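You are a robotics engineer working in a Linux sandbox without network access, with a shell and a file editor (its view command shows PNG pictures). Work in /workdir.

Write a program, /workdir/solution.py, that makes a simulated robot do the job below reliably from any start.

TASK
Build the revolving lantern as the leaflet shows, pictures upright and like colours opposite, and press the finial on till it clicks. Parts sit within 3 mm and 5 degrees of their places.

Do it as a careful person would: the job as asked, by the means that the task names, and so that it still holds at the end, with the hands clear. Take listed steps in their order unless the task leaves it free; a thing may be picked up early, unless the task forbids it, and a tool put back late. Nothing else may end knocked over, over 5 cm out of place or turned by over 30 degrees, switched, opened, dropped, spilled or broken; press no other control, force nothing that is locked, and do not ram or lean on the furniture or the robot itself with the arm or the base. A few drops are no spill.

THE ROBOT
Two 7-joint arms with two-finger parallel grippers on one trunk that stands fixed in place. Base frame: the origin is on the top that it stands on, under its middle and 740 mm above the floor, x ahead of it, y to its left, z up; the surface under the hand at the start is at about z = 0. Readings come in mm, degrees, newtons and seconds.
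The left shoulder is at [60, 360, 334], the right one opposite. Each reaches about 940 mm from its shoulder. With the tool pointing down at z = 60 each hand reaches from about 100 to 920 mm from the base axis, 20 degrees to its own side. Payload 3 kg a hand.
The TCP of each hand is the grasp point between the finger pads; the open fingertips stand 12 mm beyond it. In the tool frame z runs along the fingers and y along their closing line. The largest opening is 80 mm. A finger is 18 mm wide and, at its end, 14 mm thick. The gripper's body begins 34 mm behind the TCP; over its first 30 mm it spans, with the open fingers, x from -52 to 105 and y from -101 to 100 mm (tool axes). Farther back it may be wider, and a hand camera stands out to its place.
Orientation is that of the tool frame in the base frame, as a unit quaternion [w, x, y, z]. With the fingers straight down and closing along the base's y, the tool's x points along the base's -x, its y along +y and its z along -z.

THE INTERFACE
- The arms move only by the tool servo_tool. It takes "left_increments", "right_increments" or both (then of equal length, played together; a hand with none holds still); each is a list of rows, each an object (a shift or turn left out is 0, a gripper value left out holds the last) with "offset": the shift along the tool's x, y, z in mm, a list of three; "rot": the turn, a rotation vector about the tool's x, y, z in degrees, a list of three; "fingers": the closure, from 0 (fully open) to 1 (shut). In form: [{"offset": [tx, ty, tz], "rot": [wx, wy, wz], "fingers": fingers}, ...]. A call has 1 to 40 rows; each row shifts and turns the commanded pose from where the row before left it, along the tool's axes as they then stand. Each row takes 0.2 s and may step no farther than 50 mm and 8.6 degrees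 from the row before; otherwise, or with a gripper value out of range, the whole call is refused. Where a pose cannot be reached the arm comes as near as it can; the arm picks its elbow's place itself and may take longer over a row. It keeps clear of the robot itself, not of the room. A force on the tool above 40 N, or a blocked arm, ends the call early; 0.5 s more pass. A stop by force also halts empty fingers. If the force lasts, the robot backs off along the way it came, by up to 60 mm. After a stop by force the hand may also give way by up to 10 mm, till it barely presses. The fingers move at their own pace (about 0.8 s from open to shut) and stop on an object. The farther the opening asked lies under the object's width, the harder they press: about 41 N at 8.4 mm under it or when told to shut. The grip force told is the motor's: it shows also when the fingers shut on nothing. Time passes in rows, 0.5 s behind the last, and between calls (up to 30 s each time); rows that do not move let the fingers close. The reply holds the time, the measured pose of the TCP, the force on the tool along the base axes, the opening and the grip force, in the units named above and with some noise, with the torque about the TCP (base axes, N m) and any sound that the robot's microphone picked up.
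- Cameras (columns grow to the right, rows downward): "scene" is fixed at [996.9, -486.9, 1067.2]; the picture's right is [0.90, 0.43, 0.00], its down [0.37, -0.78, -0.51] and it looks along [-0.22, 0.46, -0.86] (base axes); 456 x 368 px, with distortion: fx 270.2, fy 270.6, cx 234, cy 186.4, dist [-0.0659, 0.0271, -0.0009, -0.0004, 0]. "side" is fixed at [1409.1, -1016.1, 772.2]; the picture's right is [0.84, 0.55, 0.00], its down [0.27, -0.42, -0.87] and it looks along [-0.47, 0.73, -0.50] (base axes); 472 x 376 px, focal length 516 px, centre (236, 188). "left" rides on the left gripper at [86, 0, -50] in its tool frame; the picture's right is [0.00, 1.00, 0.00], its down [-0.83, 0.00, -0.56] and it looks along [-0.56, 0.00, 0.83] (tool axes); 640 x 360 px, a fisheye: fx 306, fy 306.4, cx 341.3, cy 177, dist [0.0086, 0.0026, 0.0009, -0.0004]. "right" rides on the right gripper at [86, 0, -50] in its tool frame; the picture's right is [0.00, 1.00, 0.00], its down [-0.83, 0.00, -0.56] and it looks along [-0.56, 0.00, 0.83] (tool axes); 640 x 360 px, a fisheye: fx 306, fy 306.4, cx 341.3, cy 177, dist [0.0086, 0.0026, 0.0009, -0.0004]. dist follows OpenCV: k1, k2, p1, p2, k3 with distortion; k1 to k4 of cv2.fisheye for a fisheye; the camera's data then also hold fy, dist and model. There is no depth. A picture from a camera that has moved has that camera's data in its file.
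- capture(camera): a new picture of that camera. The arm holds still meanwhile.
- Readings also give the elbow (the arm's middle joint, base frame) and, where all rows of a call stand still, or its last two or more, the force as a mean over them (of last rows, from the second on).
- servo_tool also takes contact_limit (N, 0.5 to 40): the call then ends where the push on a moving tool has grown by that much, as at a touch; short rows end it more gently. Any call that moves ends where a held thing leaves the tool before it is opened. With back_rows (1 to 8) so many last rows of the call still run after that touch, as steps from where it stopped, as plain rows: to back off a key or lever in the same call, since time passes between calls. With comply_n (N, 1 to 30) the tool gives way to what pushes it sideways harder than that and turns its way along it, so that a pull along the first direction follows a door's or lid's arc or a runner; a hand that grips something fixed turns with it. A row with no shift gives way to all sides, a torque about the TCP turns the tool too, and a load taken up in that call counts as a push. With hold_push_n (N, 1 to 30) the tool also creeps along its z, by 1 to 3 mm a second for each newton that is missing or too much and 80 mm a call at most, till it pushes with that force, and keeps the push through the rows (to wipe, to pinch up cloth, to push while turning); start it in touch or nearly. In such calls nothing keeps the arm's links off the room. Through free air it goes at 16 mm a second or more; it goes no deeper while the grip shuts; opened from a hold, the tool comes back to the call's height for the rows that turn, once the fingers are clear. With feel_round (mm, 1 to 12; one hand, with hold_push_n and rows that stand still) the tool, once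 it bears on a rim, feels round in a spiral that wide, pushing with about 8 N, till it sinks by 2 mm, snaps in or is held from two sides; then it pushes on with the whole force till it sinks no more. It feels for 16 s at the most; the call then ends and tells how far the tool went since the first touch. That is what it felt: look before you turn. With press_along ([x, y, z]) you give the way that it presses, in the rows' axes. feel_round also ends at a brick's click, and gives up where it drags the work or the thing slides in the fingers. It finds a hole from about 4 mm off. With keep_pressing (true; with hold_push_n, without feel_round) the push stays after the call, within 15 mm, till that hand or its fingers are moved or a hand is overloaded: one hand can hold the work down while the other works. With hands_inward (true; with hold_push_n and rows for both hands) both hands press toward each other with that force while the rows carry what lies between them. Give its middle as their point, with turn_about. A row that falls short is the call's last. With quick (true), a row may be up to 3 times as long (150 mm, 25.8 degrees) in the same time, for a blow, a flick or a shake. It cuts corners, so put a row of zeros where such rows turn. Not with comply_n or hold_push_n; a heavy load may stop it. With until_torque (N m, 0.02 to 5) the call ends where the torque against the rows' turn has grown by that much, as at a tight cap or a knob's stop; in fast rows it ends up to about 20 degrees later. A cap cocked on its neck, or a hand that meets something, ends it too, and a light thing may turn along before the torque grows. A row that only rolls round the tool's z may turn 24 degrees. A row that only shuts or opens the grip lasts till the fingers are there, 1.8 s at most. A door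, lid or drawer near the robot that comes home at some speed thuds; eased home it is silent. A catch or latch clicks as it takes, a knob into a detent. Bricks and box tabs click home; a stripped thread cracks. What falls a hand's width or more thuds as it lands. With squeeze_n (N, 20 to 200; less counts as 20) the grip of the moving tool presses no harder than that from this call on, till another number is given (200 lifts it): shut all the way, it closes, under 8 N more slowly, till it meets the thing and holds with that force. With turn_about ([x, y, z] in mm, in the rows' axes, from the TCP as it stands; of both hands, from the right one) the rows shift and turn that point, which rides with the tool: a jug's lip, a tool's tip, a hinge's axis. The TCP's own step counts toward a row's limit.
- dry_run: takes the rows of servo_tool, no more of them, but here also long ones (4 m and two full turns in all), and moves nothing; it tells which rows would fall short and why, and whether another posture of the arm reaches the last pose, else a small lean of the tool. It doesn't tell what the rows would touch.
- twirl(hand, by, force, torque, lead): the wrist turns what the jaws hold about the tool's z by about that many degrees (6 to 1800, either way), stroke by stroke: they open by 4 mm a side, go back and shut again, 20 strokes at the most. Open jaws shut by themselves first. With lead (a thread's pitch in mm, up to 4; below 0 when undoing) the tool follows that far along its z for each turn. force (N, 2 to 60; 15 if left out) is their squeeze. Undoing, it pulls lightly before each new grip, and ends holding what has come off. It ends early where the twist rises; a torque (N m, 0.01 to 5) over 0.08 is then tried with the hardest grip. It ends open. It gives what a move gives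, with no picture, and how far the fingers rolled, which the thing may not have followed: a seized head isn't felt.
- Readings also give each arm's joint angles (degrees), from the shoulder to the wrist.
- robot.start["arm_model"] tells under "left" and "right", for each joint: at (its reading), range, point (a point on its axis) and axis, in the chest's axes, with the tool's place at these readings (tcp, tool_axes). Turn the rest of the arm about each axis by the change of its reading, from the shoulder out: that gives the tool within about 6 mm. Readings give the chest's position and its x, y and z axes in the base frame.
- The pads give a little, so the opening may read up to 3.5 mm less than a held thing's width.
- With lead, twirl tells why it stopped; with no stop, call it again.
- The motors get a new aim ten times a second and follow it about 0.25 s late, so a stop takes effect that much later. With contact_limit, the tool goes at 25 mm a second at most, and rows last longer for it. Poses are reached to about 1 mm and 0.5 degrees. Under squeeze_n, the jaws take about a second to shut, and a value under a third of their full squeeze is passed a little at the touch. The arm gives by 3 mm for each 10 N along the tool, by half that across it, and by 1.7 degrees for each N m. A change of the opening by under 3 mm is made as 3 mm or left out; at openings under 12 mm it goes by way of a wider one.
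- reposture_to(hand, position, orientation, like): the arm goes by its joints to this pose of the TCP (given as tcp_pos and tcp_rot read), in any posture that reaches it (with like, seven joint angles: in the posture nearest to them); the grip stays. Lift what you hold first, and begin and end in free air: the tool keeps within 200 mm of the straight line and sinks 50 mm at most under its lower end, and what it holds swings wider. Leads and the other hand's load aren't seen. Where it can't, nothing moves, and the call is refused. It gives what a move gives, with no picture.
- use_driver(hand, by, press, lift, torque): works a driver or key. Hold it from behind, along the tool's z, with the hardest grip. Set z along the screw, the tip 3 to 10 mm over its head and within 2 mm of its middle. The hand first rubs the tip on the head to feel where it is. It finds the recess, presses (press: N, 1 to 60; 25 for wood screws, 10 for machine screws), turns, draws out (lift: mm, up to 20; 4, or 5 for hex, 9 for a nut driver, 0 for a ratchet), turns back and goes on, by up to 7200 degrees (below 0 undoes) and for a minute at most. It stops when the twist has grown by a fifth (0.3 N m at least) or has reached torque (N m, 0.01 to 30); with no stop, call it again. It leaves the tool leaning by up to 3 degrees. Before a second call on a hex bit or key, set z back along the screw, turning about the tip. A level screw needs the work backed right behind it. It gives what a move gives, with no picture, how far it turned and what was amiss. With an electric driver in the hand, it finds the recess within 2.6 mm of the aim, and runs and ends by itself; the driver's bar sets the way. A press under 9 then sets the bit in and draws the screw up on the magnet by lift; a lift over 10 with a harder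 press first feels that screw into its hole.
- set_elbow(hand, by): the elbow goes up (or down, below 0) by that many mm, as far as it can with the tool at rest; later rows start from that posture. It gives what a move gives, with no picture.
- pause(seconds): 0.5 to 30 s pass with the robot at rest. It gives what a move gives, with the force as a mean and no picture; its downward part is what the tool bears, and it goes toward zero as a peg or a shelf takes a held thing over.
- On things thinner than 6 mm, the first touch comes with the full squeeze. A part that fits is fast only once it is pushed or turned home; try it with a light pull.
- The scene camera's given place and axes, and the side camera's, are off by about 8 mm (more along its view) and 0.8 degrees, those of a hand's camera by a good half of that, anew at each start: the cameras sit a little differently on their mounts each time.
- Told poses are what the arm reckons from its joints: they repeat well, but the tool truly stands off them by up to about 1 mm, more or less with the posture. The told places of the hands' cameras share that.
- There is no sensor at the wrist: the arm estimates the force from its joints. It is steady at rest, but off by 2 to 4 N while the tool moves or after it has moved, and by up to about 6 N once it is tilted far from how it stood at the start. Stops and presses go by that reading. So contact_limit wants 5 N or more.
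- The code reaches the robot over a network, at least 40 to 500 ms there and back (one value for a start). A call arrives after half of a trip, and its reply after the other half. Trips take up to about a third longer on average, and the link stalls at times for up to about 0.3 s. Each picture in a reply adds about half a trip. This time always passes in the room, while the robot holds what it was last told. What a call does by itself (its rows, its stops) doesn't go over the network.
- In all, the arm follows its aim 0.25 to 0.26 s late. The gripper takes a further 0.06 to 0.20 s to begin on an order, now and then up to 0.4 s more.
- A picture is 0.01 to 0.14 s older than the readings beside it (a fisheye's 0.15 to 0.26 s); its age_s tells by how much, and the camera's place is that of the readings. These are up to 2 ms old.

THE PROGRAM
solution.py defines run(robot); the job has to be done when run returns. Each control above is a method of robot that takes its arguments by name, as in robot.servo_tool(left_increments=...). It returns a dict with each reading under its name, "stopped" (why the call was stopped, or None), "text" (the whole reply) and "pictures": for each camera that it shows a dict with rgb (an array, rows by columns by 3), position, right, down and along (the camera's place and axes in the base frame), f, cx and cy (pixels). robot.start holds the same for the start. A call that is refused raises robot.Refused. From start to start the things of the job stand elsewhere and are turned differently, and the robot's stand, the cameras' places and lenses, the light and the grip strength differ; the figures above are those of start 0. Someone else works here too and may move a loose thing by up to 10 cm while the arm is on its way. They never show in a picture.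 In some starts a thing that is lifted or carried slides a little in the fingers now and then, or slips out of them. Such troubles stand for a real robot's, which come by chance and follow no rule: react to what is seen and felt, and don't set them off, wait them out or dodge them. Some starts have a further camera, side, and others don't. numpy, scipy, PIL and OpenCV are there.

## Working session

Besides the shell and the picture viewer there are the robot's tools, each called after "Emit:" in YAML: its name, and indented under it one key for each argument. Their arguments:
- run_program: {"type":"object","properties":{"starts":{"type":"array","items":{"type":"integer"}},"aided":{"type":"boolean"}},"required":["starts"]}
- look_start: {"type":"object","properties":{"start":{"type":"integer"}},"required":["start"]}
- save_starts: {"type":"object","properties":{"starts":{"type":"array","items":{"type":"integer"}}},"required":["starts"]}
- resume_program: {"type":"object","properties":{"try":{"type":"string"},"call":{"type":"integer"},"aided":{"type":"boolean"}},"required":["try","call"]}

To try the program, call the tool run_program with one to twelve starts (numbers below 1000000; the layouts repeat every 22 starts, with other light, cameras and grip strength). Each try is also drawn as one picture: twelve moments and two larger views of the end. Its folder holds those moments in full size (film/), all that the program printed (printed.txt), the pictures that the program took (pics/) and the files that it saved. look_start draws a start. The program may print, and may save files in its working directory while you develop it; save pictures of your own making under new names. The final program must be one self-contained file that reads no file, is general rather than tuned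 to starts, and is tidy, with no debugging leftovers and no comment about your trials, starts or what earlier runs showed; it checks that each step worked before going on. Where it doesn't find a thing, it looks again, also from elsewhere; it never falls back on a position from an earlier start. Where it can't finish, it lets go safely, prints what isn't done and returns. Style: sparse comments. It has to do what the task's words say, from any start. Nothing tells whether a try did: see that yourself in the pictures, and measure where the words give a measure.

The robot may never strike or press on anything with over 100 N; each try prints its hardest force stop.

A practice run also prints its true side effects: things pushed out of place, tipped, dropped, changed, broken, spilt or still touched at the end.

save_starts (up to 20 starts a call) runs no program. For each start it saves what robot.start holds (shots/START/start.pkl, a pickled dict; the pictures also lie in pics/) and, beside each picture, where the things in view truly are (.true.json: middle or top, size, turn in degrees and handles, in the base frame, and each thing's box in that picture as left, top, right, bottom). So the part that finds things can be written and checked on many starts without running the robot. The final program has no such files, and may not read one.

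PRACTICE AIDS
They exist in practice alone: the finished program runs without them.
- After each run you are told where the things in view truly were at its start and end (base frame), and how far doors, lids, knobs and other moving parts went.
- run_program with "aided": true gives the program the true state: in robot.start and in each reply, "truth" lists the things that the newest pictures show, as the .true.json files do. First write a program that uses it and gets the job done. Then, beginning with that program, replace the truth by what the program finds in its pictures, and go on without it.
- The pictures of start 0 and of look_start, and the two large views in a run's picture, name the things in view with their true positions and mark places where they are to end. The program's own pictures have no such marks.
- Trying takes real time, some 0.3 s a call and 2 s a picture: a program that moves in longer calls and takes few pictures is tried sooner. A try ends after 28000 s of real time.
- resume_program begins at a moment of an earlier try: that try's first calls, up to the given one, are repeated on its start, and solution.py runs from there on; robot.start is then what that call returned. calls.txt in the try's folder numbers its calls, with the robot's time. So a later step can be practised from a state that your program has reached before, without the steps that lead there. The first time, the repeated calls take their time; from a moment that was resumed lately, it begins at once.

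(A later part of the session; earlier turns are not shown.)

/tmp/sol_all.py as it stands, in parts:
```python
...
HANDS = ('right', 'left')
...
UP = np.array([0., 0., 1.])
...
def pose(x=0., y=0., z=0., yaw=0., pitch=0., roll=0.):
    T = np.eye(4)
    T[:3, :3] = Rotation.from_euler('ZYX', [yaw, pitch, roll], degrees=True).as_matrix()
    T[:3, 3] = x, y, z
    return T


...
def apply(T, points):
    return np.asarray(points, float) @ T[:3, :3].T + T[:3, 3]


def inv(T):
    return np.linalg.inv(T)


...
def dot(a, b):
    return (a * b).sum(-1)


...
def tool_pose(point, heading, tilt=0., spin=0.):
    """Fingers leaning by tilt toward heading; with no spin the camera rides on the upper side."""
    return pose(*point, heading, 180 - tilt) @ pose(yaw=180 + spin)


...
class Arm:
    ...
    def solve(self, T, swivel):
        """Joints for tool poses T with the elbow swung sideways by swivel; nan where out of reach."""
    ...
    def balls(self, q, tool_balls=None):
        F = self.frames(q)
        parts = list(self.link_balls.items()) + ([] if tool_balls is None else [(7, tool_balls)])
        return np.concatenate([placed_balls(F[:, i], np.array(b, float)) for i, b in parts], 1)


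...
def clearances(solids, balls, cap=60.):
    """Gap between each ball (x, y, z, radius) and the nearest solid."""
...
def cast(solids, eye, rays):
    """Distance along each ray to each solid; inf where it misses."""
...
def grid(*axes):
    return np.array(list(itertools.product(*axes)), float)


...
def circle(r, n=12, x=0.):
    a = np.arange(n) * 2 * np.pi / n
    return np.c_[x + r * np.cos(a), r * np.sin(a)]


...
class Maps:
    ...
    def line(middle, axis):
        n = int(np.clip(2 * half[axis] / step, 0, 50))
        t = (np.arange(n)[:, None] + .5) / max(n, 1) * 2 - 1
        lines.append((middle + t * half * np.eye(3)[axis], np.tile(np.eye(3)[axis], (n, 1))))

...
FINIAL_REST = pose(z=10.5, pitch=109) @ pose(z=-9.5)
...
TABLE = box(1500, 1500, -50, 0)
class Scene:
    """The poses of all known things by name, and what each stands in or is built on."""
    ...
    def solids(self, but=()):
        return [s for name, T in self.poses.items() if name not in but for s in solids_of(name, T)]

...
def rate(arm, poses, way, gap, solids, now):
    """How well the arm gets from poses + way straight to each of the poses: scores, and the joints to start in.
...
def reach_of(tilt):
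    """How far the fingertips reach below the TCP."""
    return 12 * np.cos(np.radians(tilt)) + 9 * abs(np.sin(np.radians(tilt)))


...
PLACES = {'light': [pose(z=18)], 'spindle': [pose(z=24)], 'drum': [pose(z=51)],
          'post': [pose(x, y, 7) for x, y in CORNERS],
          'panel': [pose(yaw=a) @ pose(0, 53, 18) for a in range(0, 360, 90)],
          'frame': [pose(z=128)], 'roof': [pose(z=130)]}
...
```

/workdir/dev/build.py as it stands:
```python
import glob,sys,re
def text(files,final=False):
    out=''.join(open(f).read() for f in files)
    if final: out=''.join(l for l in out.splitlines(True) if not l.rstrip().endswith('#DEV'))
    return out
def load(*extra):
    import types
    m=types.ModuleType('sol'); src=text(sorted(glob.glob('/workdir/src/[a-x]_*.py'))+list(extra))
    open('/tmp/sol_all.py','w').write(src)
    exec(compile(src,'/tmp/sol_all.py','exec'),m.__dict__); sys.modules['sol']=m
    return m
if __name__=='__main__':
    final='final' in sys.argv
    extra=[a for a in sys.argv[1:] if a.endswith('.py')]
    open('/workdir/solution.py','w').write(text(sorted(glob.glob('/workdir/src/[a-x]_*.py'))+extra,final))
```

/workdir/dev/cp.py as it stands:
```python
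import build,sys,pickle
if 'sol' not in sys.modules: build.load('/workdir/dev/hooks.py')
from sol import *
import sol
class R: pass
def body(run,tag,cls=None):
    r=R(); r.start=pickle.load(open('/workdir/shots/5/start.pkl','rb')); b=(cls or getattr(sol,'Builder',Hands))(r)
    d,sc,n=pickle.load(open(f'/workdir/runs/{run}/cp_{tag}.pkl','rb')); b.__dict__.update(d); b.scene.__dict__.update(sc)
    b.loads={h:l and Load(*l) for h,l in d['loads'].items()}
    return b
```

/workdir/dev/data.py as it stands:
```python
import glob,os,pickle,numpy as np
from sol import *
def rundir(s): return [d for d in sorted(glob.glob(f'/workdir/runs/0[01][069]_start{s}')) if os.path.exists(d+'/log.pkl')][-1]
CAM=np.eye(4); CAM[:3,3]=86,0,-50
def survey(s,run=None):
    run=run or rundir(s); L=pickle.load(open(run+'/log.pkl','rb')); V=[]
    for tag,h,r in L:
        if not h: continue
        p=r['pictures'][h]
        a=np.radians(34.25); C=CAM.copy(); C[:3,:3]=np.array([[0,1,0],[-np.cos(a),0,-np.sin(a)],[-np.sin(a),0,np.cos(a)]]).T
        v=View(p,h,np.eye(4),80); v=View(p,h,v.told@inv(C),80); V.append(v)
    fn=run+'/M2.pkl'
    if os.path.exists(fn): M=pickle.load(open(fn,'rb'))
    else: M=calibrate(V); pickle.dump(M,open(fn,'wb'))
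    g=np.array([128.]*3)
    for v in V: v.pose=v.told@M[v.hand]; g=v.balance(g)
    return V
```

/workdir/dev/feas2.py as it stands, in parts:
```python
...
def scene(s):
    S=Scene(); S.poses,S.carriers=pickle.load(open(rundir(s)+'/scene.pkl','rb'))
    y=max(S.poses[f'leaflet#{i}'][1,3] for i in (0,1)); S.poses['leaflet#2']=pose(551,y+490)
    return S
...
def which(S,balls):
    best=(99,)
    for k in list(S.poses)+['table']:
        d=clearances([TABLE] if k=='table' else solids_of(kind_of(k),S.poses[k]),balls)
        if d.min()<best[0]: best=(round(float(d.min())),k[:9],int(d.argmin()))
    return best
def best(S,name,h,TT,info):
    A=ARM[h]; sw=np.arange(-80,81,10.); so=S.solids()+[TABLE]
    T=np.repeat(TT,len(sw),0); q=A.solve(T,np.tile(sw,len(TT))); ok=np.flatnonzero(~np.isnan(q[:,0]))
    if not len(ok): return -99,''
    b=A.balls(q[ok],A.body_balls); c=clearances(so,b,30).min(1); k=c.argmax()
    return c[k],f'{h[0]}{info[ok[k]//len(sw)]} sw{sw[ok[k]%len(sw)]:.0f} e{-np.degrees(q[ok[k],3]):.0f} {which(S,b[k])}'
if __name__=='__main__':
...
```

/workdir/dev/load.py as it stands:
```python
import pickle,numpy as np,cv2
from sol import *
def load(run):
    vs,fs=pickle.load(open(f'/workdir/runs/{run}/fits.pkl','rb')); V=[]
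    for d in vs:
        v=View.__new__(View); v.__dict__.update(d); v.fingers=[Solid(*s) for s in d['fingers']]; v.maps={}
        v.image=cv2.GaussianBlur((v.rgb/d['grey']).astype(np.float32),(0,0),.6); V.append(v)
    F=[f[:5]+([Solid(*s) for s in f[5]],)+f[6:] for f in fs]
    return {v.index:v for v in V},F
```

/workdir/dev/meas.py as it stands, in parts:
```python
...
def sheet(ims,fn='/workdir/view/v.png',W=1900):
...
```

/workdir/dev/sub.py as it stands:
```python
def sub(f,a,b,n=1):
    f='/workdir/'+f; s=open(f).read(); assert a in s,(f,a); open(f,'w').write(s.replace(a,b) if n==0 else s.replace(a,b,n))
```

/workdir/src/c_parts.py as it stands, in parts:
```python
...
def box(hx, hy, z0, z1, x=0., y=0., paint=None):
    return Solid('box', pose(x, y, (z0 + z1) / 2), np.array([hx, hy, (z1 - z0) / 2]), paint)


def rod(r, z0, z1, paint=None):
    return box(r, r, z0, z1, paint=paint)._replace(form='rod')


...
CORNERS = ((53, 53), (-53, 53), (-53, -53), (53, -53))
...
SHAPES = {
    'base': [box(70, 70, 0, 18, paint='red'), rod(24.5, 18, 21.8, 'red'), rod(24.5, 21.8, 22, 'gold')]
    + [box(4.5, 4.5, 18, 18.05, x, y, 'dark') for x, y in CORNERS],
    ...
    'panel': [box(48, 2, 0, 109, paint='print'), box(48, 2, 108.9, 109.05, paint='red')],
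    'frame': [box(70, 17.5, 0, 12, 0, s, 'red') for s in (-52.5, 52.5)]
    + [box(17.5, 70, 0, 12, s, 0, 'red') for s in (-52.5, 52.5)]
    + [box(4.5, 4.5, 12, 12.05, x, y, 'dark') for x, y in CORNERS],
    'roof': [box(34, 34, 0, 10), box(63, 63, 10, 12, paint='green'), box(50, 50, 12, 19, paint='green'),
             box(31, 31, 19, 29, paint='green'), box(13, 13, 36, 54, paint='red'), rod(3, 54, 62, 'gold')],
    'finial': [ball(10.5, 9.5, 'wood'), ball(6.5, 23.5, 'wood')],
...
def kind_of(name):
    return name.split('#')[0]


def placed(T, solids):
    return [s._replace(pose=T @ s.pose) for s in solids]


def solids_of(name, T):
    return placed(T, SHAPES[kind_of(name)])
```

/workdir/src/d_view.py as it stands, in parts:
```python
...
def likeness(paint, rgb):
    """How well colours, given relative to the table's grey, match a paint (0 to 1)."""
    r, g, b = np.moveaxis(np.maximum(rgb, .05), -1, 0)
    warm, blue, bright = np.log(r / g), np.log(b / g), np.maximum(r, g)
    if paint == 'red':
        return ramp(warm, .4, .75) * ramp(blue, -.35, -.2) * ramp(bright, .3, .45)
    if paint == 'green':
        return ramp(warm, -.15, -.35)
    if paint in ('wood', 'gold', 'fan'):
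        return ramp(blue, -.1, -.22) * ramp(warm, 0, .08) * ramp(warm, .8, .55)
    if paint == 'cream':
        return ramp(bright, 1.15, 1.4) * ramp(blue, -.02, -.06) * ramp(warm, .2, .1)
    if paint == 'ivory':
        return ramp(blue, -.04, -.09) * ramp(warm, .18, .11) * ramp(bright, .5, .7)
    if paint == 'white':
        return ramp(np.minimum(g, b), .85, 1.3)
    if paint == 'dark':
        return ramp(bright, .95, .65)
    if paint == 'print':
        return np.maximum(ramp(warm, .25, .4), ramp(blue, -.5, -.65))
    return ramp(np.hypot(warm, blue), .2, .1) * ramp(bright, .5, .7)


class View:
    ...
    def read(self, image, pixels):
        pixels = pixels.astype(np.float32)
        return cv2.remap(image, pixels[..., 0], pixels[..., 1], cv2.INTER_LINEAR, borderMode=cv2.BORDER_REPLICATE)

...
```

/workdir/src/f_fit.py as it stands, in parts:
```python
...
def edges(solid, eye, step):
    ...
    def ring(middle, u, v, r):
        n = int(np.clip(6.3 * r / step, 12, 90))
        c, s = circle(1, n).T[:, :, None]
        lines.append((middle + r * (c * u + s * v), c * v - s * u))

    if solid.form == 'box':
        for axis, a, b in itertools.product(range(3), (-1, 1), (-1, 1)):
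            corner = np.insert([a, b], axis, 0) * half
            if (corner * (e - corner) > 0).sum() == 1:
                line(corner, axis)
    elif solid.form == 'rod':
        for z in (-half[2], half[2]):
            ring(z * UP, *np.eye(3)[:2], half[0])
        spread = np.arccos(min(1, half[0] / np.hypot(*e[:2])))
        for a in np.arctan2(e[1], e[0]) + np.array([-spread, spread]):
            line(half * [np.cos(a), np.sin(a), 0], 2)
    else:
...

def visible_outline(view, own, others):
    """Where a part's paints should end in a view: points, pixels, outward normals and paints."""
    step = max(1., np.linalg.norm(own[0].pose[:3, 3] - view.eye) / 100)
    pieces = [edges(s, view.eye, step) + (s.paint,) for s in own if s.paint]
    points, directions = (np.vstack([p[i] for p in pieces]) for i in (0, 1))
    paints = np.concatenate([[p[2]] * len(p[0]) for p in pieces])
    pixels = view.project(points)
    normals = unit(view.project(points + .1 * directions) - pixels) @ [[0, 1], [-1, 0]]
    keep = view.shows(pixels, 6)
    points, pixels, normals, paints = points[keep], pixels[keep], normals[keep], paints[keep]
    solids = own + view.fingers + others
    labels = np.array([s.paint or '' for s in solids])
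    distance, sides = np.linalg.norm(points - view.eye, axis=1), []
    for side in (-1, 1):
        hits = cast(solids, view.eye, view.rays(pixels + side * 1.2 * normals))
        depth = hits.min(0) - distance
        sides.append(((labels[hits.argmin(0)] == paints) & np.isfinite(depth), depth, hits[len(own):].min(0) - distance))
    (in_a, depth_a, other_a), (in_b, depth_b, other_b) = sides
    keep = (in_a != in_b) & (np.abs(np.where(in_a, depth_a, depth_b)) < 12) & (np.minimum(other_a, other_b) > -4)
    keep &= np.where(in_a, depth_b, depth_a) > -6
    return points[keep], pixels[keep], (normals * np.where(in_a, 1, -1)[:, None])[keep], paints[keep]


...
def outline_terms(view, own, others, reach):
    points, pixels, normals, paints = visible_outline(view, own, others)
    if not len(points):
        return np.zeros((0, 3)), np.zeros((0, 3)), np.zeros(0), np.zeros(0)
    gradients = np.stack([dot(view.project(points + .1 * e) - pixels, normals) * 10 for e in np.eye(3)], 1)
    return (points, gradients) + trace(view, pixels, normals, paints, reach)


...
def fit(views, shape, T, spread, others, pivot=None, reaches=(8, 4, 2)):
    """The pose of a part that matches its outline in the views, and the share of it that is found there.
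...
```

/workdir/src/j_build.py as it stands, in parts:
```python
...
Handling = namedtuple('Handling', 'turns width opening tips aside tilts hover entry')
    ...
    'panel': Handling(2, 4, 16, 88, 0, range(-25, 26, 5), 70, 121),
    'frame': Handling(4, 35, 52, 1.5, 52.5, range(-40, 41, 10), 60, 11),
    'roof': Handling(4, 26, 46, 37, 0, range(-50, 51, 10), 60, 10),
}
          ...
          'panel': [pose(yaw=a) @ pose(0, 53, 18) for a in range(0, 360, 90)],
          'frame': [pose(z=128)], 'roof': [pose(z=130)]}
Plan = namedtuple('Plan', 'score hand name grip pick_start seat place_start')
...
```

View /workdir/view/v.png

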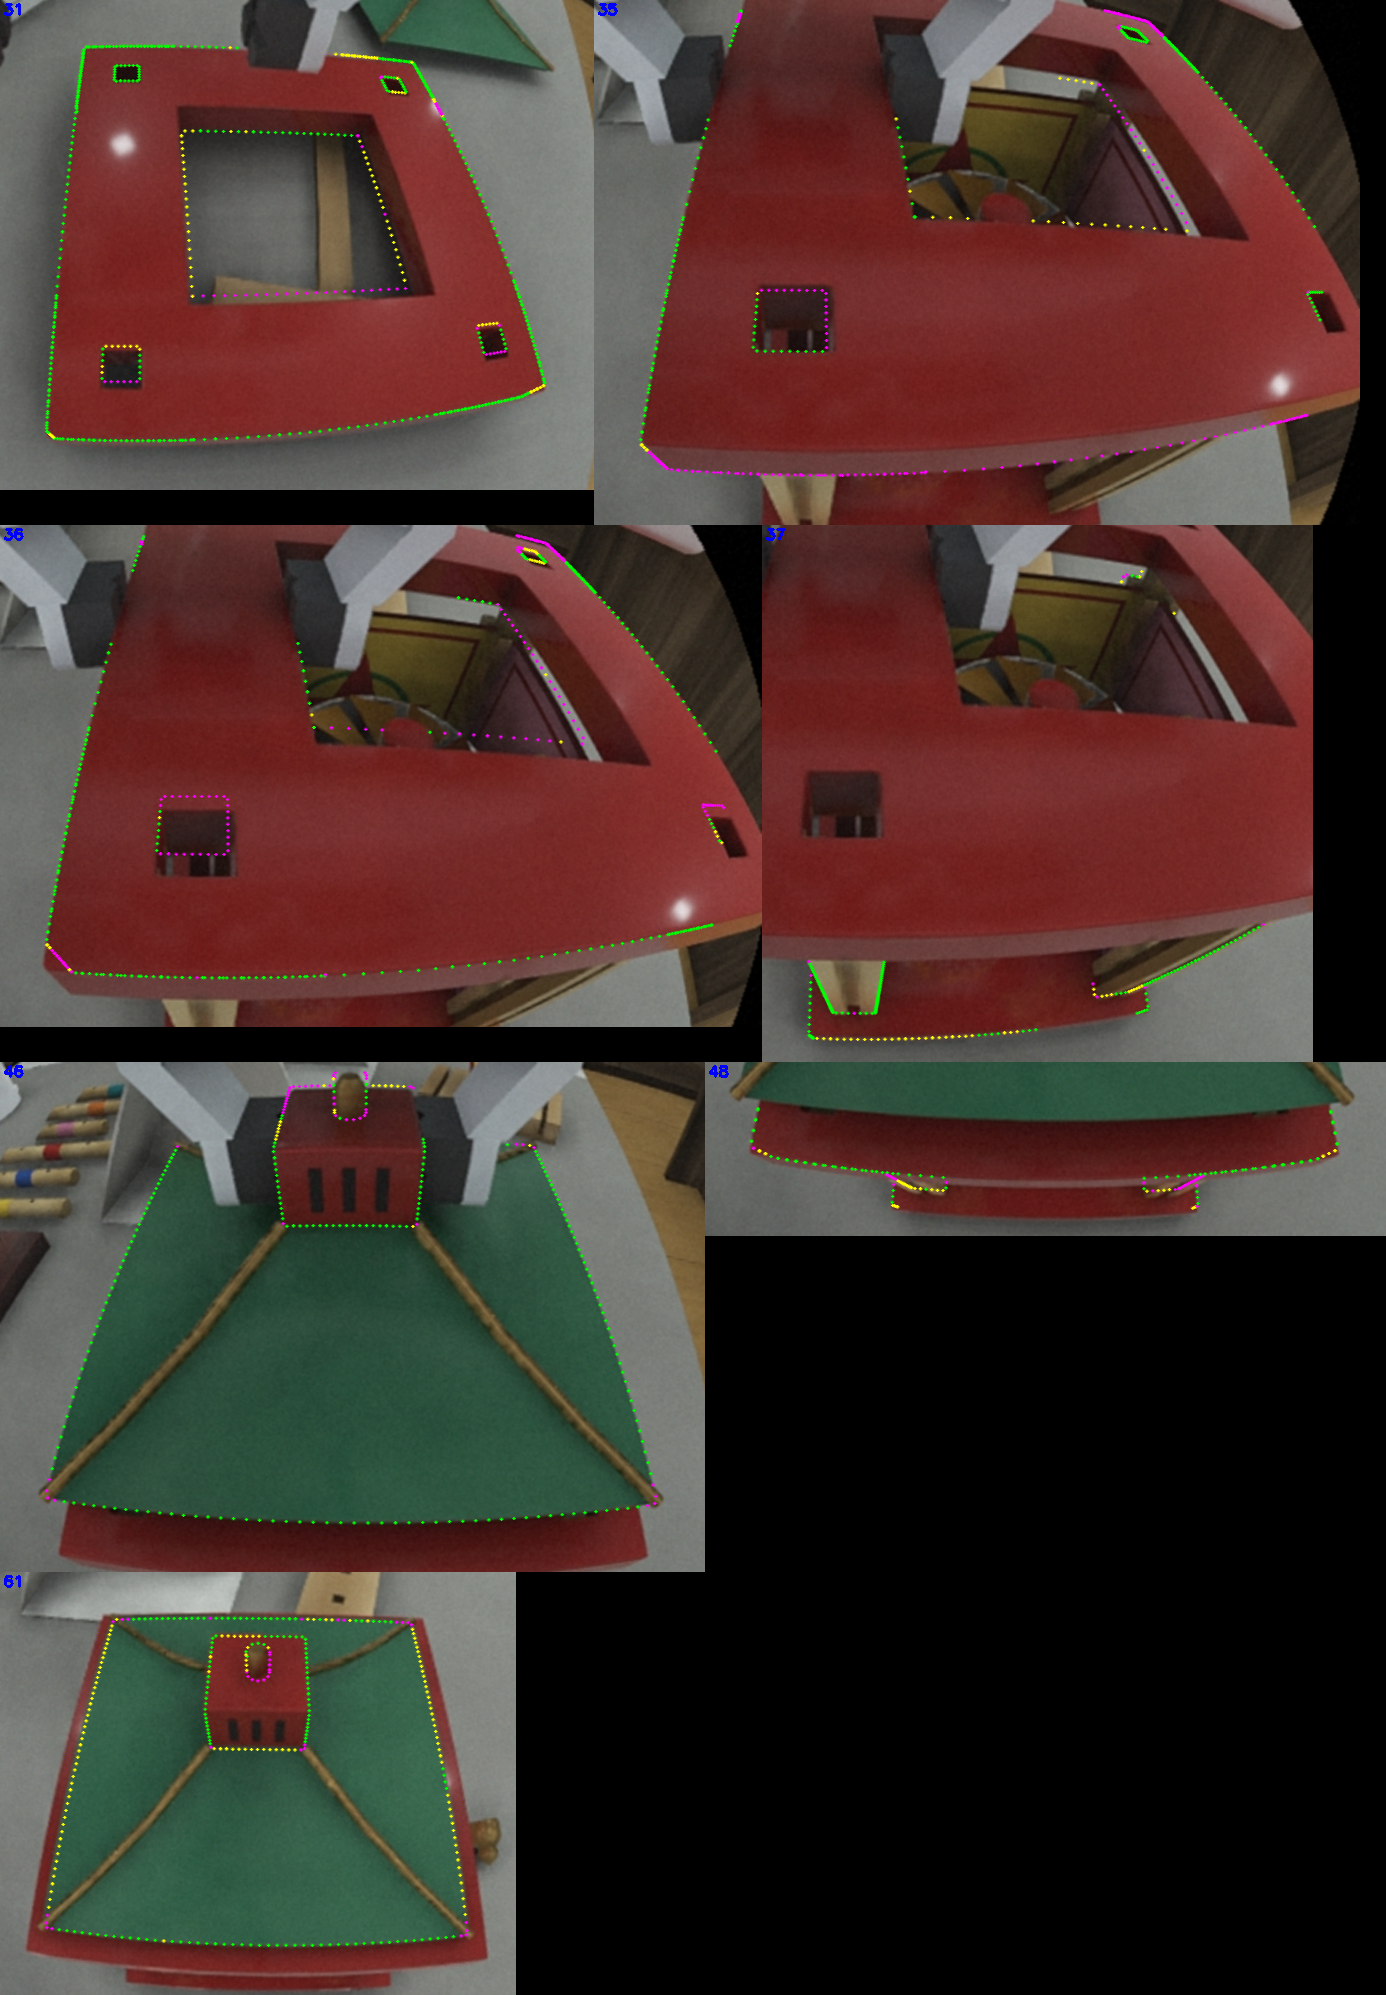

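```bash
cd /workdir/dev; python - <<'E'
from sub import sub
sub('src/f_fit.py',"""            if (corner * (e - corner) > 0).sum() == 1:""","""            if (corner * (e - corner) > 0).sum() in (1, 1 + (solid.paint == 'lacquer')):""")
s=open('/workdir/src/f_fit.py').read()
a=s.index("    solids = own + view.fingers + others"); b=s.index("    (in_a, depth_a")
s=s[:a]+'''    distance, sides = np.linalg.norm(points - view.eye, axis=1), []
    for side in (-1, 1):
        rays = view.rays(pixels + side * 1.2 * normals)
        hits, seen = paints_hit(own + view.fingers + others, view.eye, rays)
        sides.append((seen == paints, hits.min(0) - distance, hits[len(own):].min(0) - distance))
'''+s[b:]
s=s.replace('''def visible_outline(''','''def paints_hit(solids, eye, rays):
    """Distances to the solids, and the paint that each ray meets; lacquer shows none at a grazing angle."""
    hits = cast(solids, eye, rays)
    first = np.where(np.isfinite(hits.min(0)), hits.argmin(0), -1)
    seen = np.array([s.paint or '' for s in solids] + [''])[first]
    for i in set(first[seen == 'lacquer']):
        s, at = solids[i], np.flatnonzero(first == i)
        face = (np.abs(apply(inv(s.pose), eye + rays[at] * hits[i, at, None])) - s.half).argmax(1)
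        seen[at[(np.abs(dot(rays[at], s.pose[:3, :3].T[face])) < .36) & (s.form == 'box')]] = ''
    return hits, seen


def visible_outline(''')
open('/workdir/src/f_fit.py','w').write(s)
sub('src/d_view.py',"if paint == 'red':","if paint in ('red', 'lacquer'):")
sub('src/c_parts.py',"box(70, 70, 0, 18, paint='red'), rod(24.5, 18, 21.8, 'red')","box(70, 70, 0, 18, paint='lacquer'), rod(24.5, 18, 21.8, 'lacquer')")
sub('src/c_parts.py',"0, s, 'red')","0, s, 'lacquer')")
sub('src/c_parts.py',"s, 0, 'red')","s, 0, 'lacquer')")
E
cat > dims.py <<'E'
import build; build.load()
from load import *
np.set_printoptions(precision=2,suppress=True,linewidth=200)
def score(cases,shape):
    out=[];Ts=[]
    for v,T,oth,sp,pv in cases:
        X,sh=fit([v],shape,T,sp,oth,pv,(8,4,2,2)); P,g,o,s=outline_terms(v,placed(X,shape),oth,2)
        out.append((sh,np.mean(np.minimum(1,2*s)*np.exp(-(o/.6)**2)))); Ts.append(X)
    return np.mean(out,0),Ts
if __name__=='__main__':
  V,F=load('015_start5')
  cases=[(V[F[i][0][0]],F[i][2],F[i][5],[3,3,3,1,1,1],None) for i in (31,32,35,38,41)]
  def frame(o=35,h=4.5,w=70,t=12): 
    m,b=(w+o)/2,(w-o)/2
    return [box(w,b,0,t,0,s,'lacquer') for s in (-m,m)]+[box(b,w,0,t,s,0,'lacquer') for s in (-m,m)]+[box(h,h,t,t+.05,x,y,'dark') for x,y in CORNERS]
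  for o in (35,35.5,36,36.5,37): print('o',o,score(cases,frame(o))[0])
  for h in (4.25,4.5,4.75,5): print('h',h,score(cases,frame(36,h))[0])
  print([ (inv(c[1])@T)[:3,3] for c,T in zip(cases,score(cases,frame(36,4.75))[1])])
  cases=[(V[F[i][0][0]],F[i][3],F[i][5],[3,3,3,1,1,1],None) for i in (42,43,46,49,61)]
  def roof(e=63,z0=10,z1=12,k0=36,k1=54): return [box(34,34,0,z0),box(e,e,z0,z1,paint='green'),box(50,50,z1,19,paint='green'),box(31,31,19,29,paint='green'),box(13,13,k0,k1,paint='red'),rod(3,k1,62,'gold')]
  for kw in [{},dict(z0=8,z1=10),dict(z0=9,z1=11),dict(z0=8,z1=12),dict(z0=11,z1=13),dict(e=62),dict(k1=53),dict(k1=52),dict(k0=35),dict(k0=37)]:
    sc,Ts=score(cases,roof(**kw)); print(kw,sc,[round(T[2,3],1) for T in Ts])
E
python dims.py
```

```text
o 35 [0.76 0.49]
o 35.5 [0.8  0.57]
o 36 [0.83 0.68]
o 36.5 [0.86 0.66]
o 37 [0.78 0.6 ]
h 4.25 [0.8  0.64]
h 4.5 [0.83 0.68]
h 4.75 [0.88 0.71]
h 5 [0.88 0.64]
[array([-0.29,  0.54,  0.27]), array([ 0.66, -1.43,  0.98]), array([ 0.59, -1.38,  0.44]), array([ 0.57, -1.41,  0.58]), array([ 0.52, -0.58,  0.12])]
{} [0.8  0.64] [np.float64(0.8), np.float64(170.7), np.float64(147.6), np.float64(133.2), np.float64(132.8)]
{'z0': 8, 'z1': 10} [0.67 0.58] [np.float64(2.9), np.float64(172.5), np.float64(149.4), np.float64(135.1), np.float64(134.7)]
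{'z0': 9, 'z1': 11} [0.73 0.62] [np.float64(1.8), np.float64(171.4), np.float64(148.4), np.float64(134.1), np.float64(133.7)]
{'z0': 8, 'z1': 12} [0.79 0.63] [np.float64(0.6), np.float64(170.3), np.float64(147.2), np.float64(132.9), np.float64(132.4)]
{'z0': 11, 'z1': 13} [0.78 0.65] [np.float64(-0.0), np.float64(169.5), np.float64(146.4), np.float64(132.1), np.float64(131.9)]
{'e': 62} [0.73 0.63] [np.float64(3.0), np.float64(171.9), np.float64(148.8), np.float64(134.4), np.float64(134.9)]
{'k1': 53} [0.83 0.67] [np.float64(0.7), np.float64(170.7), np.float64(147.6), np.float64(133.2), np.float64(132.8)]
{'k1': 52} [0.8  0.65] [np.float64(0.6), np.float64(170.7), np.float64(147.6), np.float64(133.2), np.float64(132.7)]
{'k0': 35} [0.74 0.62] [np.float64(1.1), np.float64(170.5), np.float64(147.4), np.float64(133.1), np.float64(132.9)]
{'k0': 37} [0.77 0.64] [np.float64(0.6), np.float64(170.4), np.float64(147.3), np.float64(133.1), np.float64(132.5)]
```

```bash
cd /workdir/dev; python - <<'E'
from sub import sub
sub('src/c_parts.py',"""[box(70, 17.5, 0, 12, 0, s, 'lacquer') for s in (-52.5, 52.5)]""","""[box(70, 16.85, 0, 12, 0, s, 'lacquer') for s in (-53.15, 53.15)]""")
sub('src/c_parts.py',"""[box(17.5, 70, 0, 12, s, 0, 'lacquer') for s in (-52.5, 52.5)]""","""[box(16.85, 70, 0, 12, s, 0, 'lacquer') for s in (-53.15, 53.15)]""")
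sub('src/c_parts.py',"box(4.5, 4.5, 12, 12.05","box(4.8, 4.8, 12, 12.05")
sub('src/c_parts.py',"box(34, 34, 0, 10), box(63, 63, 10, 12, paint='green'), box(50, 50, 12, 19","box(35, 35, 0, 10), box(63, 63, 10, 12.8, paint='green'), box(50, 50, 12, 19")
sub('src/c_parts.py',"box(13, 13, 36, 54, paint='red'), rod(3, 54, 62, 'gold')","box(13, 13, 36, 53, paint='red'), rod(3, 53, 61, 'gold')")
sub('src/j_build.py',"Handling(4, 35, 52, 1.5, 52.5,","Handling(4, 33.5, 52, 1.5, 53.15,")
sub('src/j_build.py',"'roof': [pose(z=130)]","'roof': [pose(z=132)]")
sub('src/j_build.py',"range(-50, 51, 10), 60, 10)","range(-50, 51, 10), 60, 8)")
E
cat > top.py <<'E'
from cp import *
from feas2 import scene
from meas import sheet
COL={'base':(0,0,200),'frame':(80,80,255),'roof':(0,150,0),'light':(0,220,255),'drum':(200,0,200),'finial':(255,0,0),'leaflet':(180,180,180),'panel':(0,120,255),'post':(0,50,100)}
def top(S,label='',k=.5,extra=()):
    W,H=int(1300*k),int(560*k); im=np.full((H,W,3),255,np.uint8)
    px=lambda p:np.rint(np.c_[(650-p[:,1])*k,(990-p[:,0])*k]).astype(np.int32)
    for y in (360,-360):
        for r in (805,900): cv2.circle(im,tuple(px(np.array([[60,y]]))[0].tolist()),int(r*k),(220,200,200),1)
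    cv2.line(im,(0,int(40*k)),(W,int(40*k)),(0,0,0),1)
    for n,T in sorted(S.poses.items(),key=lambda a:'stand' not in a[0]):
        for s in solids_of(n,T):
            P=grid((-1,1),(-1,1),(-1,1))*s.half if s.form=='box' else np.c_[circle(s.half[0],16),np.zeros(16)]
            cv2.fillConvexPoly(im,cv2.convexHull(px(apply(s.pose,P))),COL.get(kind_of(n),(120,180,220)))
    for p in extra: cv2.circle(im,tuple(px(np.array([p]))[0].tolist()),3,(0,0,0),-1)
    cv2.putText(im,label,(3,15),0,.6,(0,0,0),2); cv2.rectangle(im,(0,0),(W-1,H-1),(0,0,0)); return im
if __name__=='__main__': sheet([top(scene(int(s)),s,.4) for s in sys.argv[1:]],W=1600)
E
python top.py 0 1 3 6 7 8 9 10 11 13 14 18 19 20 21
```

```text
(no output)
```

View /workdir/view/v.png

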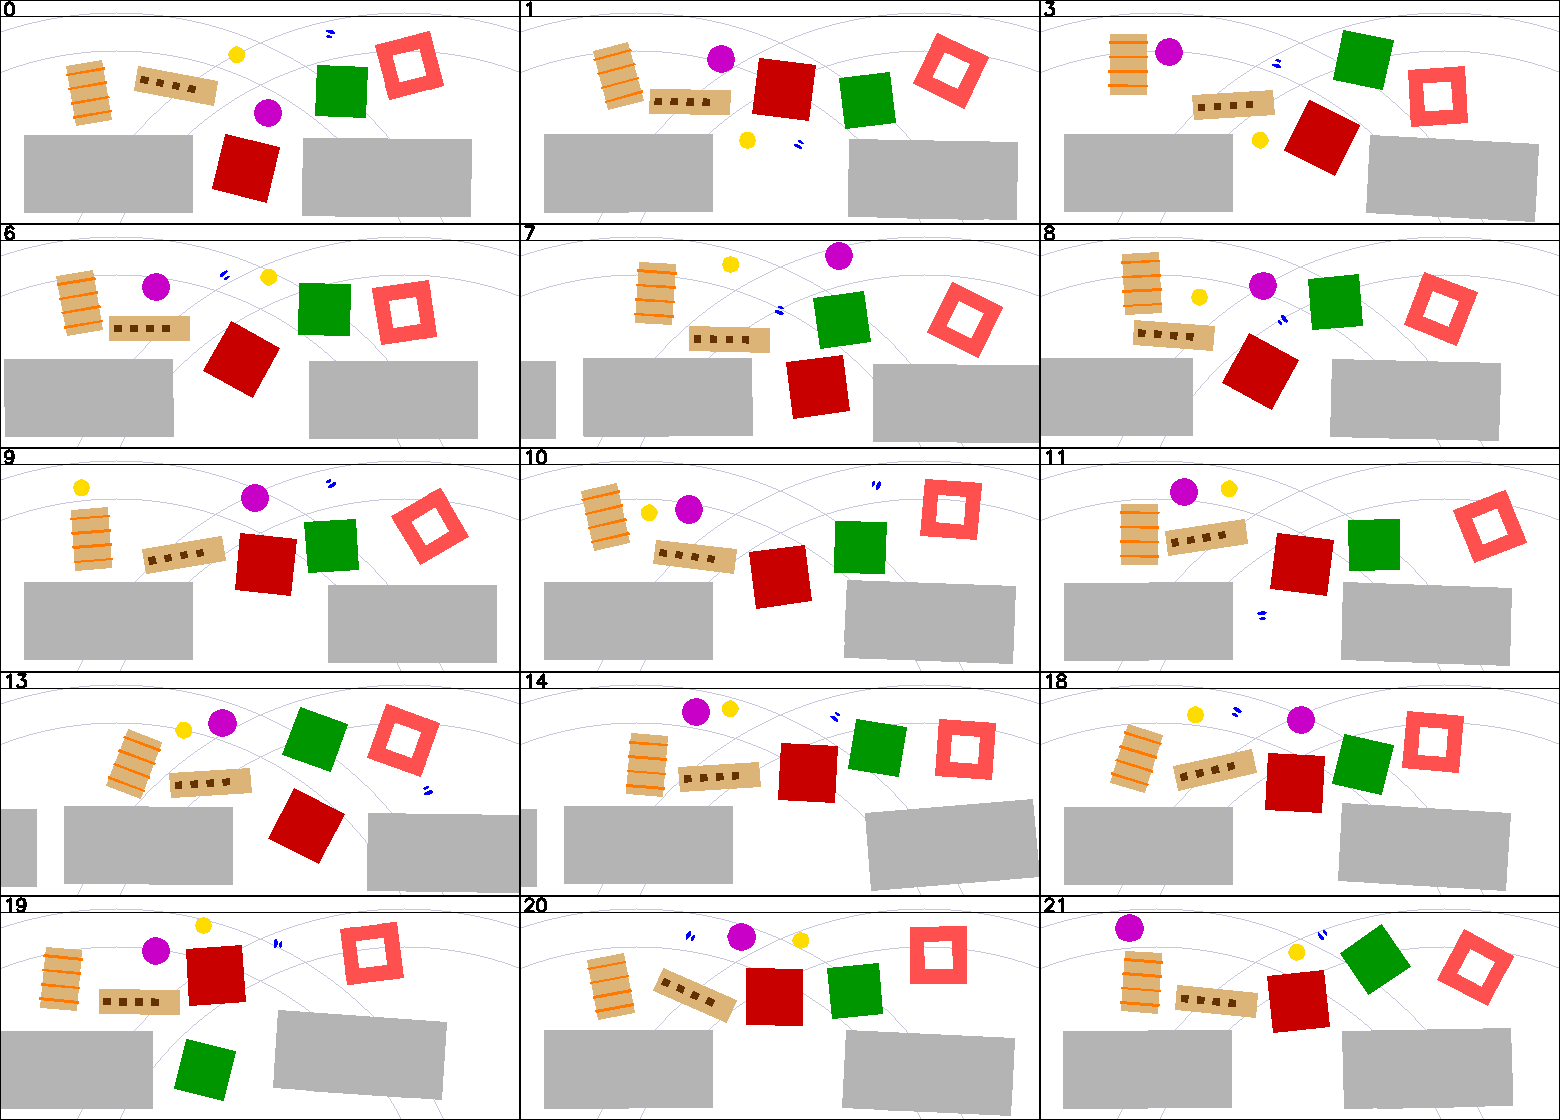

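```bash
cd /workdir/dev; cat > feas4.py <<'E'
from cp import *
from feas2 import scene,which
ARM={h:Arm(h,[0,0,334]) for h in HANDS}
def best(S,h,TT,info,gap=50):
    A=ARM[h]; sw=np.arange(-90,91,15.); so=S.solids()+[TABLE]
    T=np.repeat(TT,len(sw),0); q=A.solve(T,np.tile(sw,len(TT))); ok=np.flatnonzero(~np.isnan(q[:,0]))
    if not len(ok): return '-'
    b=A.balls(q[ok],A.body_balls); c=clearances(so,b,30).min(1); k=c.argmax()
    return f'{h[0]}{info[ok[k]//len(sw)]} sw{sw[ok[k]%len(sw)]:.0f} e{-np.degrees(q[ok[k],3]):.0f} {which(S,b[k])}'
if __name__=='__main__':
  for name,ss in (('light',(6,7,9,11,13,14,15,17,18,19,20,21)),('finial',range(22))):
    for s in ss:
        S=scene(s); P=S.poses.pop(name)
        if name=='finial': p=apply(P,[0,0,9.5]); z0=1
        else: p=P[:3,3]; z0=6
        C=[(a,t) for a in range(0,360,10) for t in range(-50,56,5)]
        TT=np.array([tool_pose((p[0],p[1],z0+reach_of(t)),a,t) for a,t in C])
        r=[best(S,h,TT,C) for h in HANDS]
        if name=='finial' and any('(30' in x or '(2' in x and '(2,' not in x for x in r): continue
        print(name,s,p[:2].round(),'|',' | '.join(r),flush=True)
E
python feas4.py
```

```text
light 6 [858. -21.] | r(40, 50) sw60 e49 (-10, 'leaflet#1', 7) | l(340, 40) sw-15 e38 (18, 'finial', 18)
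light 7 [890. 125.] | - | l(130, -35) sw-30 e39 (-15, 'leaflet#1', 9)
light 9 [892. 447.] | - | l(0, 20) sw-15 e53 (-12, 'panel#0', 82)
light 11 [889. 178.] | - | l(20, 30) sw-60 e48 (4, 'drum', 31)
light 13 [845. 192.] | - | l(270, 15) sw0 e38 (7, 'leaflet#1', 9)
light 14 [899. 126.] | - | l(150, -30) sw-15 e35 (-32, 'post#2', 15)
light 15 [820.   7.] | r(10, 20) sw-45 e42 (0, 'post#0', 82) | l(330, 15) sw-30 e40 (8, 'post#0', 82)
light 17 [885. 166.] | - | l(20, 25) sw-60 e42 (7, 'post#0', 15)
light 18 [884. 263.] | - | l(300, 25) sw0 e45 (7, 'leaflet#0', 7)
light 19 [918. 142.] | - | l(350, 40) sw-15 e37 (-6, 'spindle', 15)
light 20 [880. -51.] | r(0, 40) sw45 e41 (-14, 'leaflet#0', 7) | -
light 21 [850.   9.] | r(0, 45) sw45 e48 (-11, 'leaflet#0', 7) | l(330, 25) sw-15 e35 (19, 'base', 70)
finial 0 [ 912. -175.] | r(0, 35) sw0 e44 (-23, 'leaflet#1', 6) | -
finial 2 [ 819. -170.] | r(100, -5) sw-15 e49 (32, 'base', 34) | -
finial 5 [852. -21.] | r(10, 25) sw30 e37 (16, 'base', 68) | l(330, 35) sw0 e37 (10, 'base', 70)
finial 6 [867.  91.] | - | l(340, 20) sw-45 e37 (34, 'light', 43)
finial 9 [ 898. -179.] | r(0, 30) sw0 e51 (-5, 'leaflet#1', 7) | -
finial 10 [ 897. -245.] | r(350, 25) sw-15 e51 (4, 'leaflet#0', 7) | -
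finial 12 [881.  82.] | - | l(0, 30) sw-30 e39 (-7, 'drum', 63)
finial 14 [ 875. -135.] | r(10, 20) sw60 e42 (17, 'leaflet#1', 7) | -
finial 18 [896. 158.] | - | l(10, 40) sw-45 e52 (-9, 'post#0', 17)
finial 19 [872. -38.] | r(10, 35) sw45 e39 (-15, 'leaflet#1', 14) | -
finial 20 [893. 231.] | - | l(130, -25) sw-15 e41 (-7, 'post#3', 15)
```

```bash
cd /workdir/dev; cat > feas5.py <<'E'
from cp import *
from feas2 import scene
ARM={h:Arm(h,[0,0,334]) for h in HANDS}
def finished(S):
    F=Scene(); F.poses={n:T for n,T in S.poses.items() if kind_of(n) not in PLACES and n!='finial'}
    for k,ss in PLACES.items():
        for i,s in enumerate(ss): F.poses[f'{k}#{i}']=S.poses['base']@s
    return F
ts=[-85,-80,-75,-70,-65,65,70,75,80,85]
G=np.array([tool_pose((0,0,9.5),0,t)@pose(z=-7.5) for t in ts]); TU=np.array([pose(yaw=a) for a in range(0,360,15)])
print(ts)
for s in range(22):
    S=scene(s); F=finished(S); so=F.solids()+[TABLE,box(200,900,0,130,245)]; out=''
    for h in HANDS:
        for T,rise in ((F.poses['base']@pose(z=132+53+4),30),(S.poses['finial'],50)):
            P=(T@TU[None]@G[:,None]).reshape(-1,4,4)
            sc=rate(ARM[h],P,rise*UP,36,so,np.zeros(7))[0].reshape(len(G),-1).max(1)
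            out+=h[0]+' '+''.join(str(int(x*10)) if x>0 else '.' for x in sc)+'  '
    print(s,S.poses['base'][:2,3].round(),out)
for h in HANDS:
  for x,y in ((650,0),(720,-100),(780,-250),(780,-400)):
    y*=ARM[h].side; so=[s for n in S.poses if 'leaflet' in n for s in solids_of(n,S.poses[n])]+[TABLE]
    for a in range(90,271,30):
        P=((pose(x,y,0,a)@FINIAL_REST)@TU[None]@G[:,None]).reshape(-1,4,4)
        sc=rate(ARM[h],P,50*UP,36,so,np.zeros(7))[0].reshape(len(G),-1).max(1)
        print(h[0],x,y,a,''.join(str(int(x*10)) if x>0 else '.' for x in sc),end=' | ')
    print()
E
python feas5.py
```

```text
[-85, -80, -75, -70, -65, 65, 70, 75, 80, 85]
0 [570.  36.] r ...1799885  r ..........  l ..03288884  l ..........  
1 [767.  -9.] r ..06899985  r ..........  l ..06899985  l ..........  
2 [687. -79.] r ..06899985  r ..........  l ...1699885  l ..........  
3 [646. -54.] r ...1799985  r ..........  l ..06898873  l ..........  
4 [572.  -7.] r ...1799884  r ..........  l ..04599884  l ..........  
5 [715. -62.] r ..06899985  r ..........  l ...1799885  l ..........  
6 [653.  47.] r ...5799985  r ..........  l ..06899985  l ..........  
7 [584. -94.] r ..06799884  r ..........  l ....088885  l ..........  
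8 [622.  99.] r ..05799985  r ..........  l ..06899971  l ..........  
9 [701. -13.] r ..06899985  r ..........  l ..04799984  l ..........  
10 [669.  -0.] r ..06899985  r ..........  l ...1799885  l ..........  
11 [700.  -4.] r ..06899885  r ..........  l ..05899984  l ..........  
12 [630. -18.] r ..06899985  r ..........  l ...1599885  l ...23.....  
13 [ 606. -115.] r ..06899984  r 99985...58  l ..06798874  l ..........  
14 [739. -69.] r ..06899985  r ..........  l ..06888884  l ..........  
15 [ 618. -154.] r ..06899985  r ..........  l ..06898871  l ..........  
16 [627.   3.] r ..06899884  r .8888...58  l ..05799884  l ..........  
17 [684.  17.] r ..06899885  r ..........  l ..06799984  l ..........  
18 [714.  14.] r ..06899985  r ..........  l ..05899984  l ..........  
19 [793. 111.] r ..03788871  r ..........  l ..06899985  l ..........  
20 [739.  15.] r ..06899985  r ..........  l ..06899984  l ..........  
21 [728.   5.] r ..06899985  r ..........  l ...1798884  l ..........  
r 650 0 90 970....... | r 650 0 120 883.....57 | r 650 0 150 78888...57 | r 650 0 180 2.......12 | r 650 0 210 ........06 | r 650 0 240 5......... | r 650 0 270 .......... | 
r 720 -100 90 78864...46 | r 720 -100 120 .......... | r 720 -100 150 .......... | r 720 -100 180 .......... | r 720 -100 210 .......... | r 720 -100 240 .......... | r 720 -100 270 .......... | 
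r 780 -250 90 875......3 | r 780 -250 120 .......... | r 780 -250 150 .......... | r 780 -250 180 .........2 | r 780 -250 210 67667...57 | r 780 -250 240 88888...58 | r 780 -250 270 88888...68 | 
r 780 -400 90 88762...58 | r 780 -400 120 4........4 | r 780 -400 150 2........2 | r 780 -400 180 .........3 | r 780 -400 210 88887...58 | r 780 -400 240 88888...58 | r 780 -400 270 88998...68 | 
l 650 0 90 870.....58 | l 650 0 120 873.....58 | l 650 0 150 ...47..... | l 650 0 180 21111....2 | l 650 0 210 70......07 | l 650 0 240 7......... | l 650 0 270 3......... | 
l 720 100 90 .......... | l 720 100 120 .......... | l 720 100 150 .......... | l 720 100 180 6.......46 | l 720 100 210 77776...57 | l 720 100 240 88888...58 | l 720 100 270 99974...47 | 
l 780 250 90 77888...67 | l 780 250 120 .......... | l 780 250 150 .......... | l 780 250 180 .......... | l 780 250 210 .......... | l 780 250 240 .......... | l 780 250 270 77887...57 | 
l 780 400 90 88888...68 | l 780 400 120 .......... | l 780 400 150 .......... | l 780 400 180 .......... | l 780 400 210 .......... | l 780 400 240 .......... | l 780 400 270 .......... | 
```

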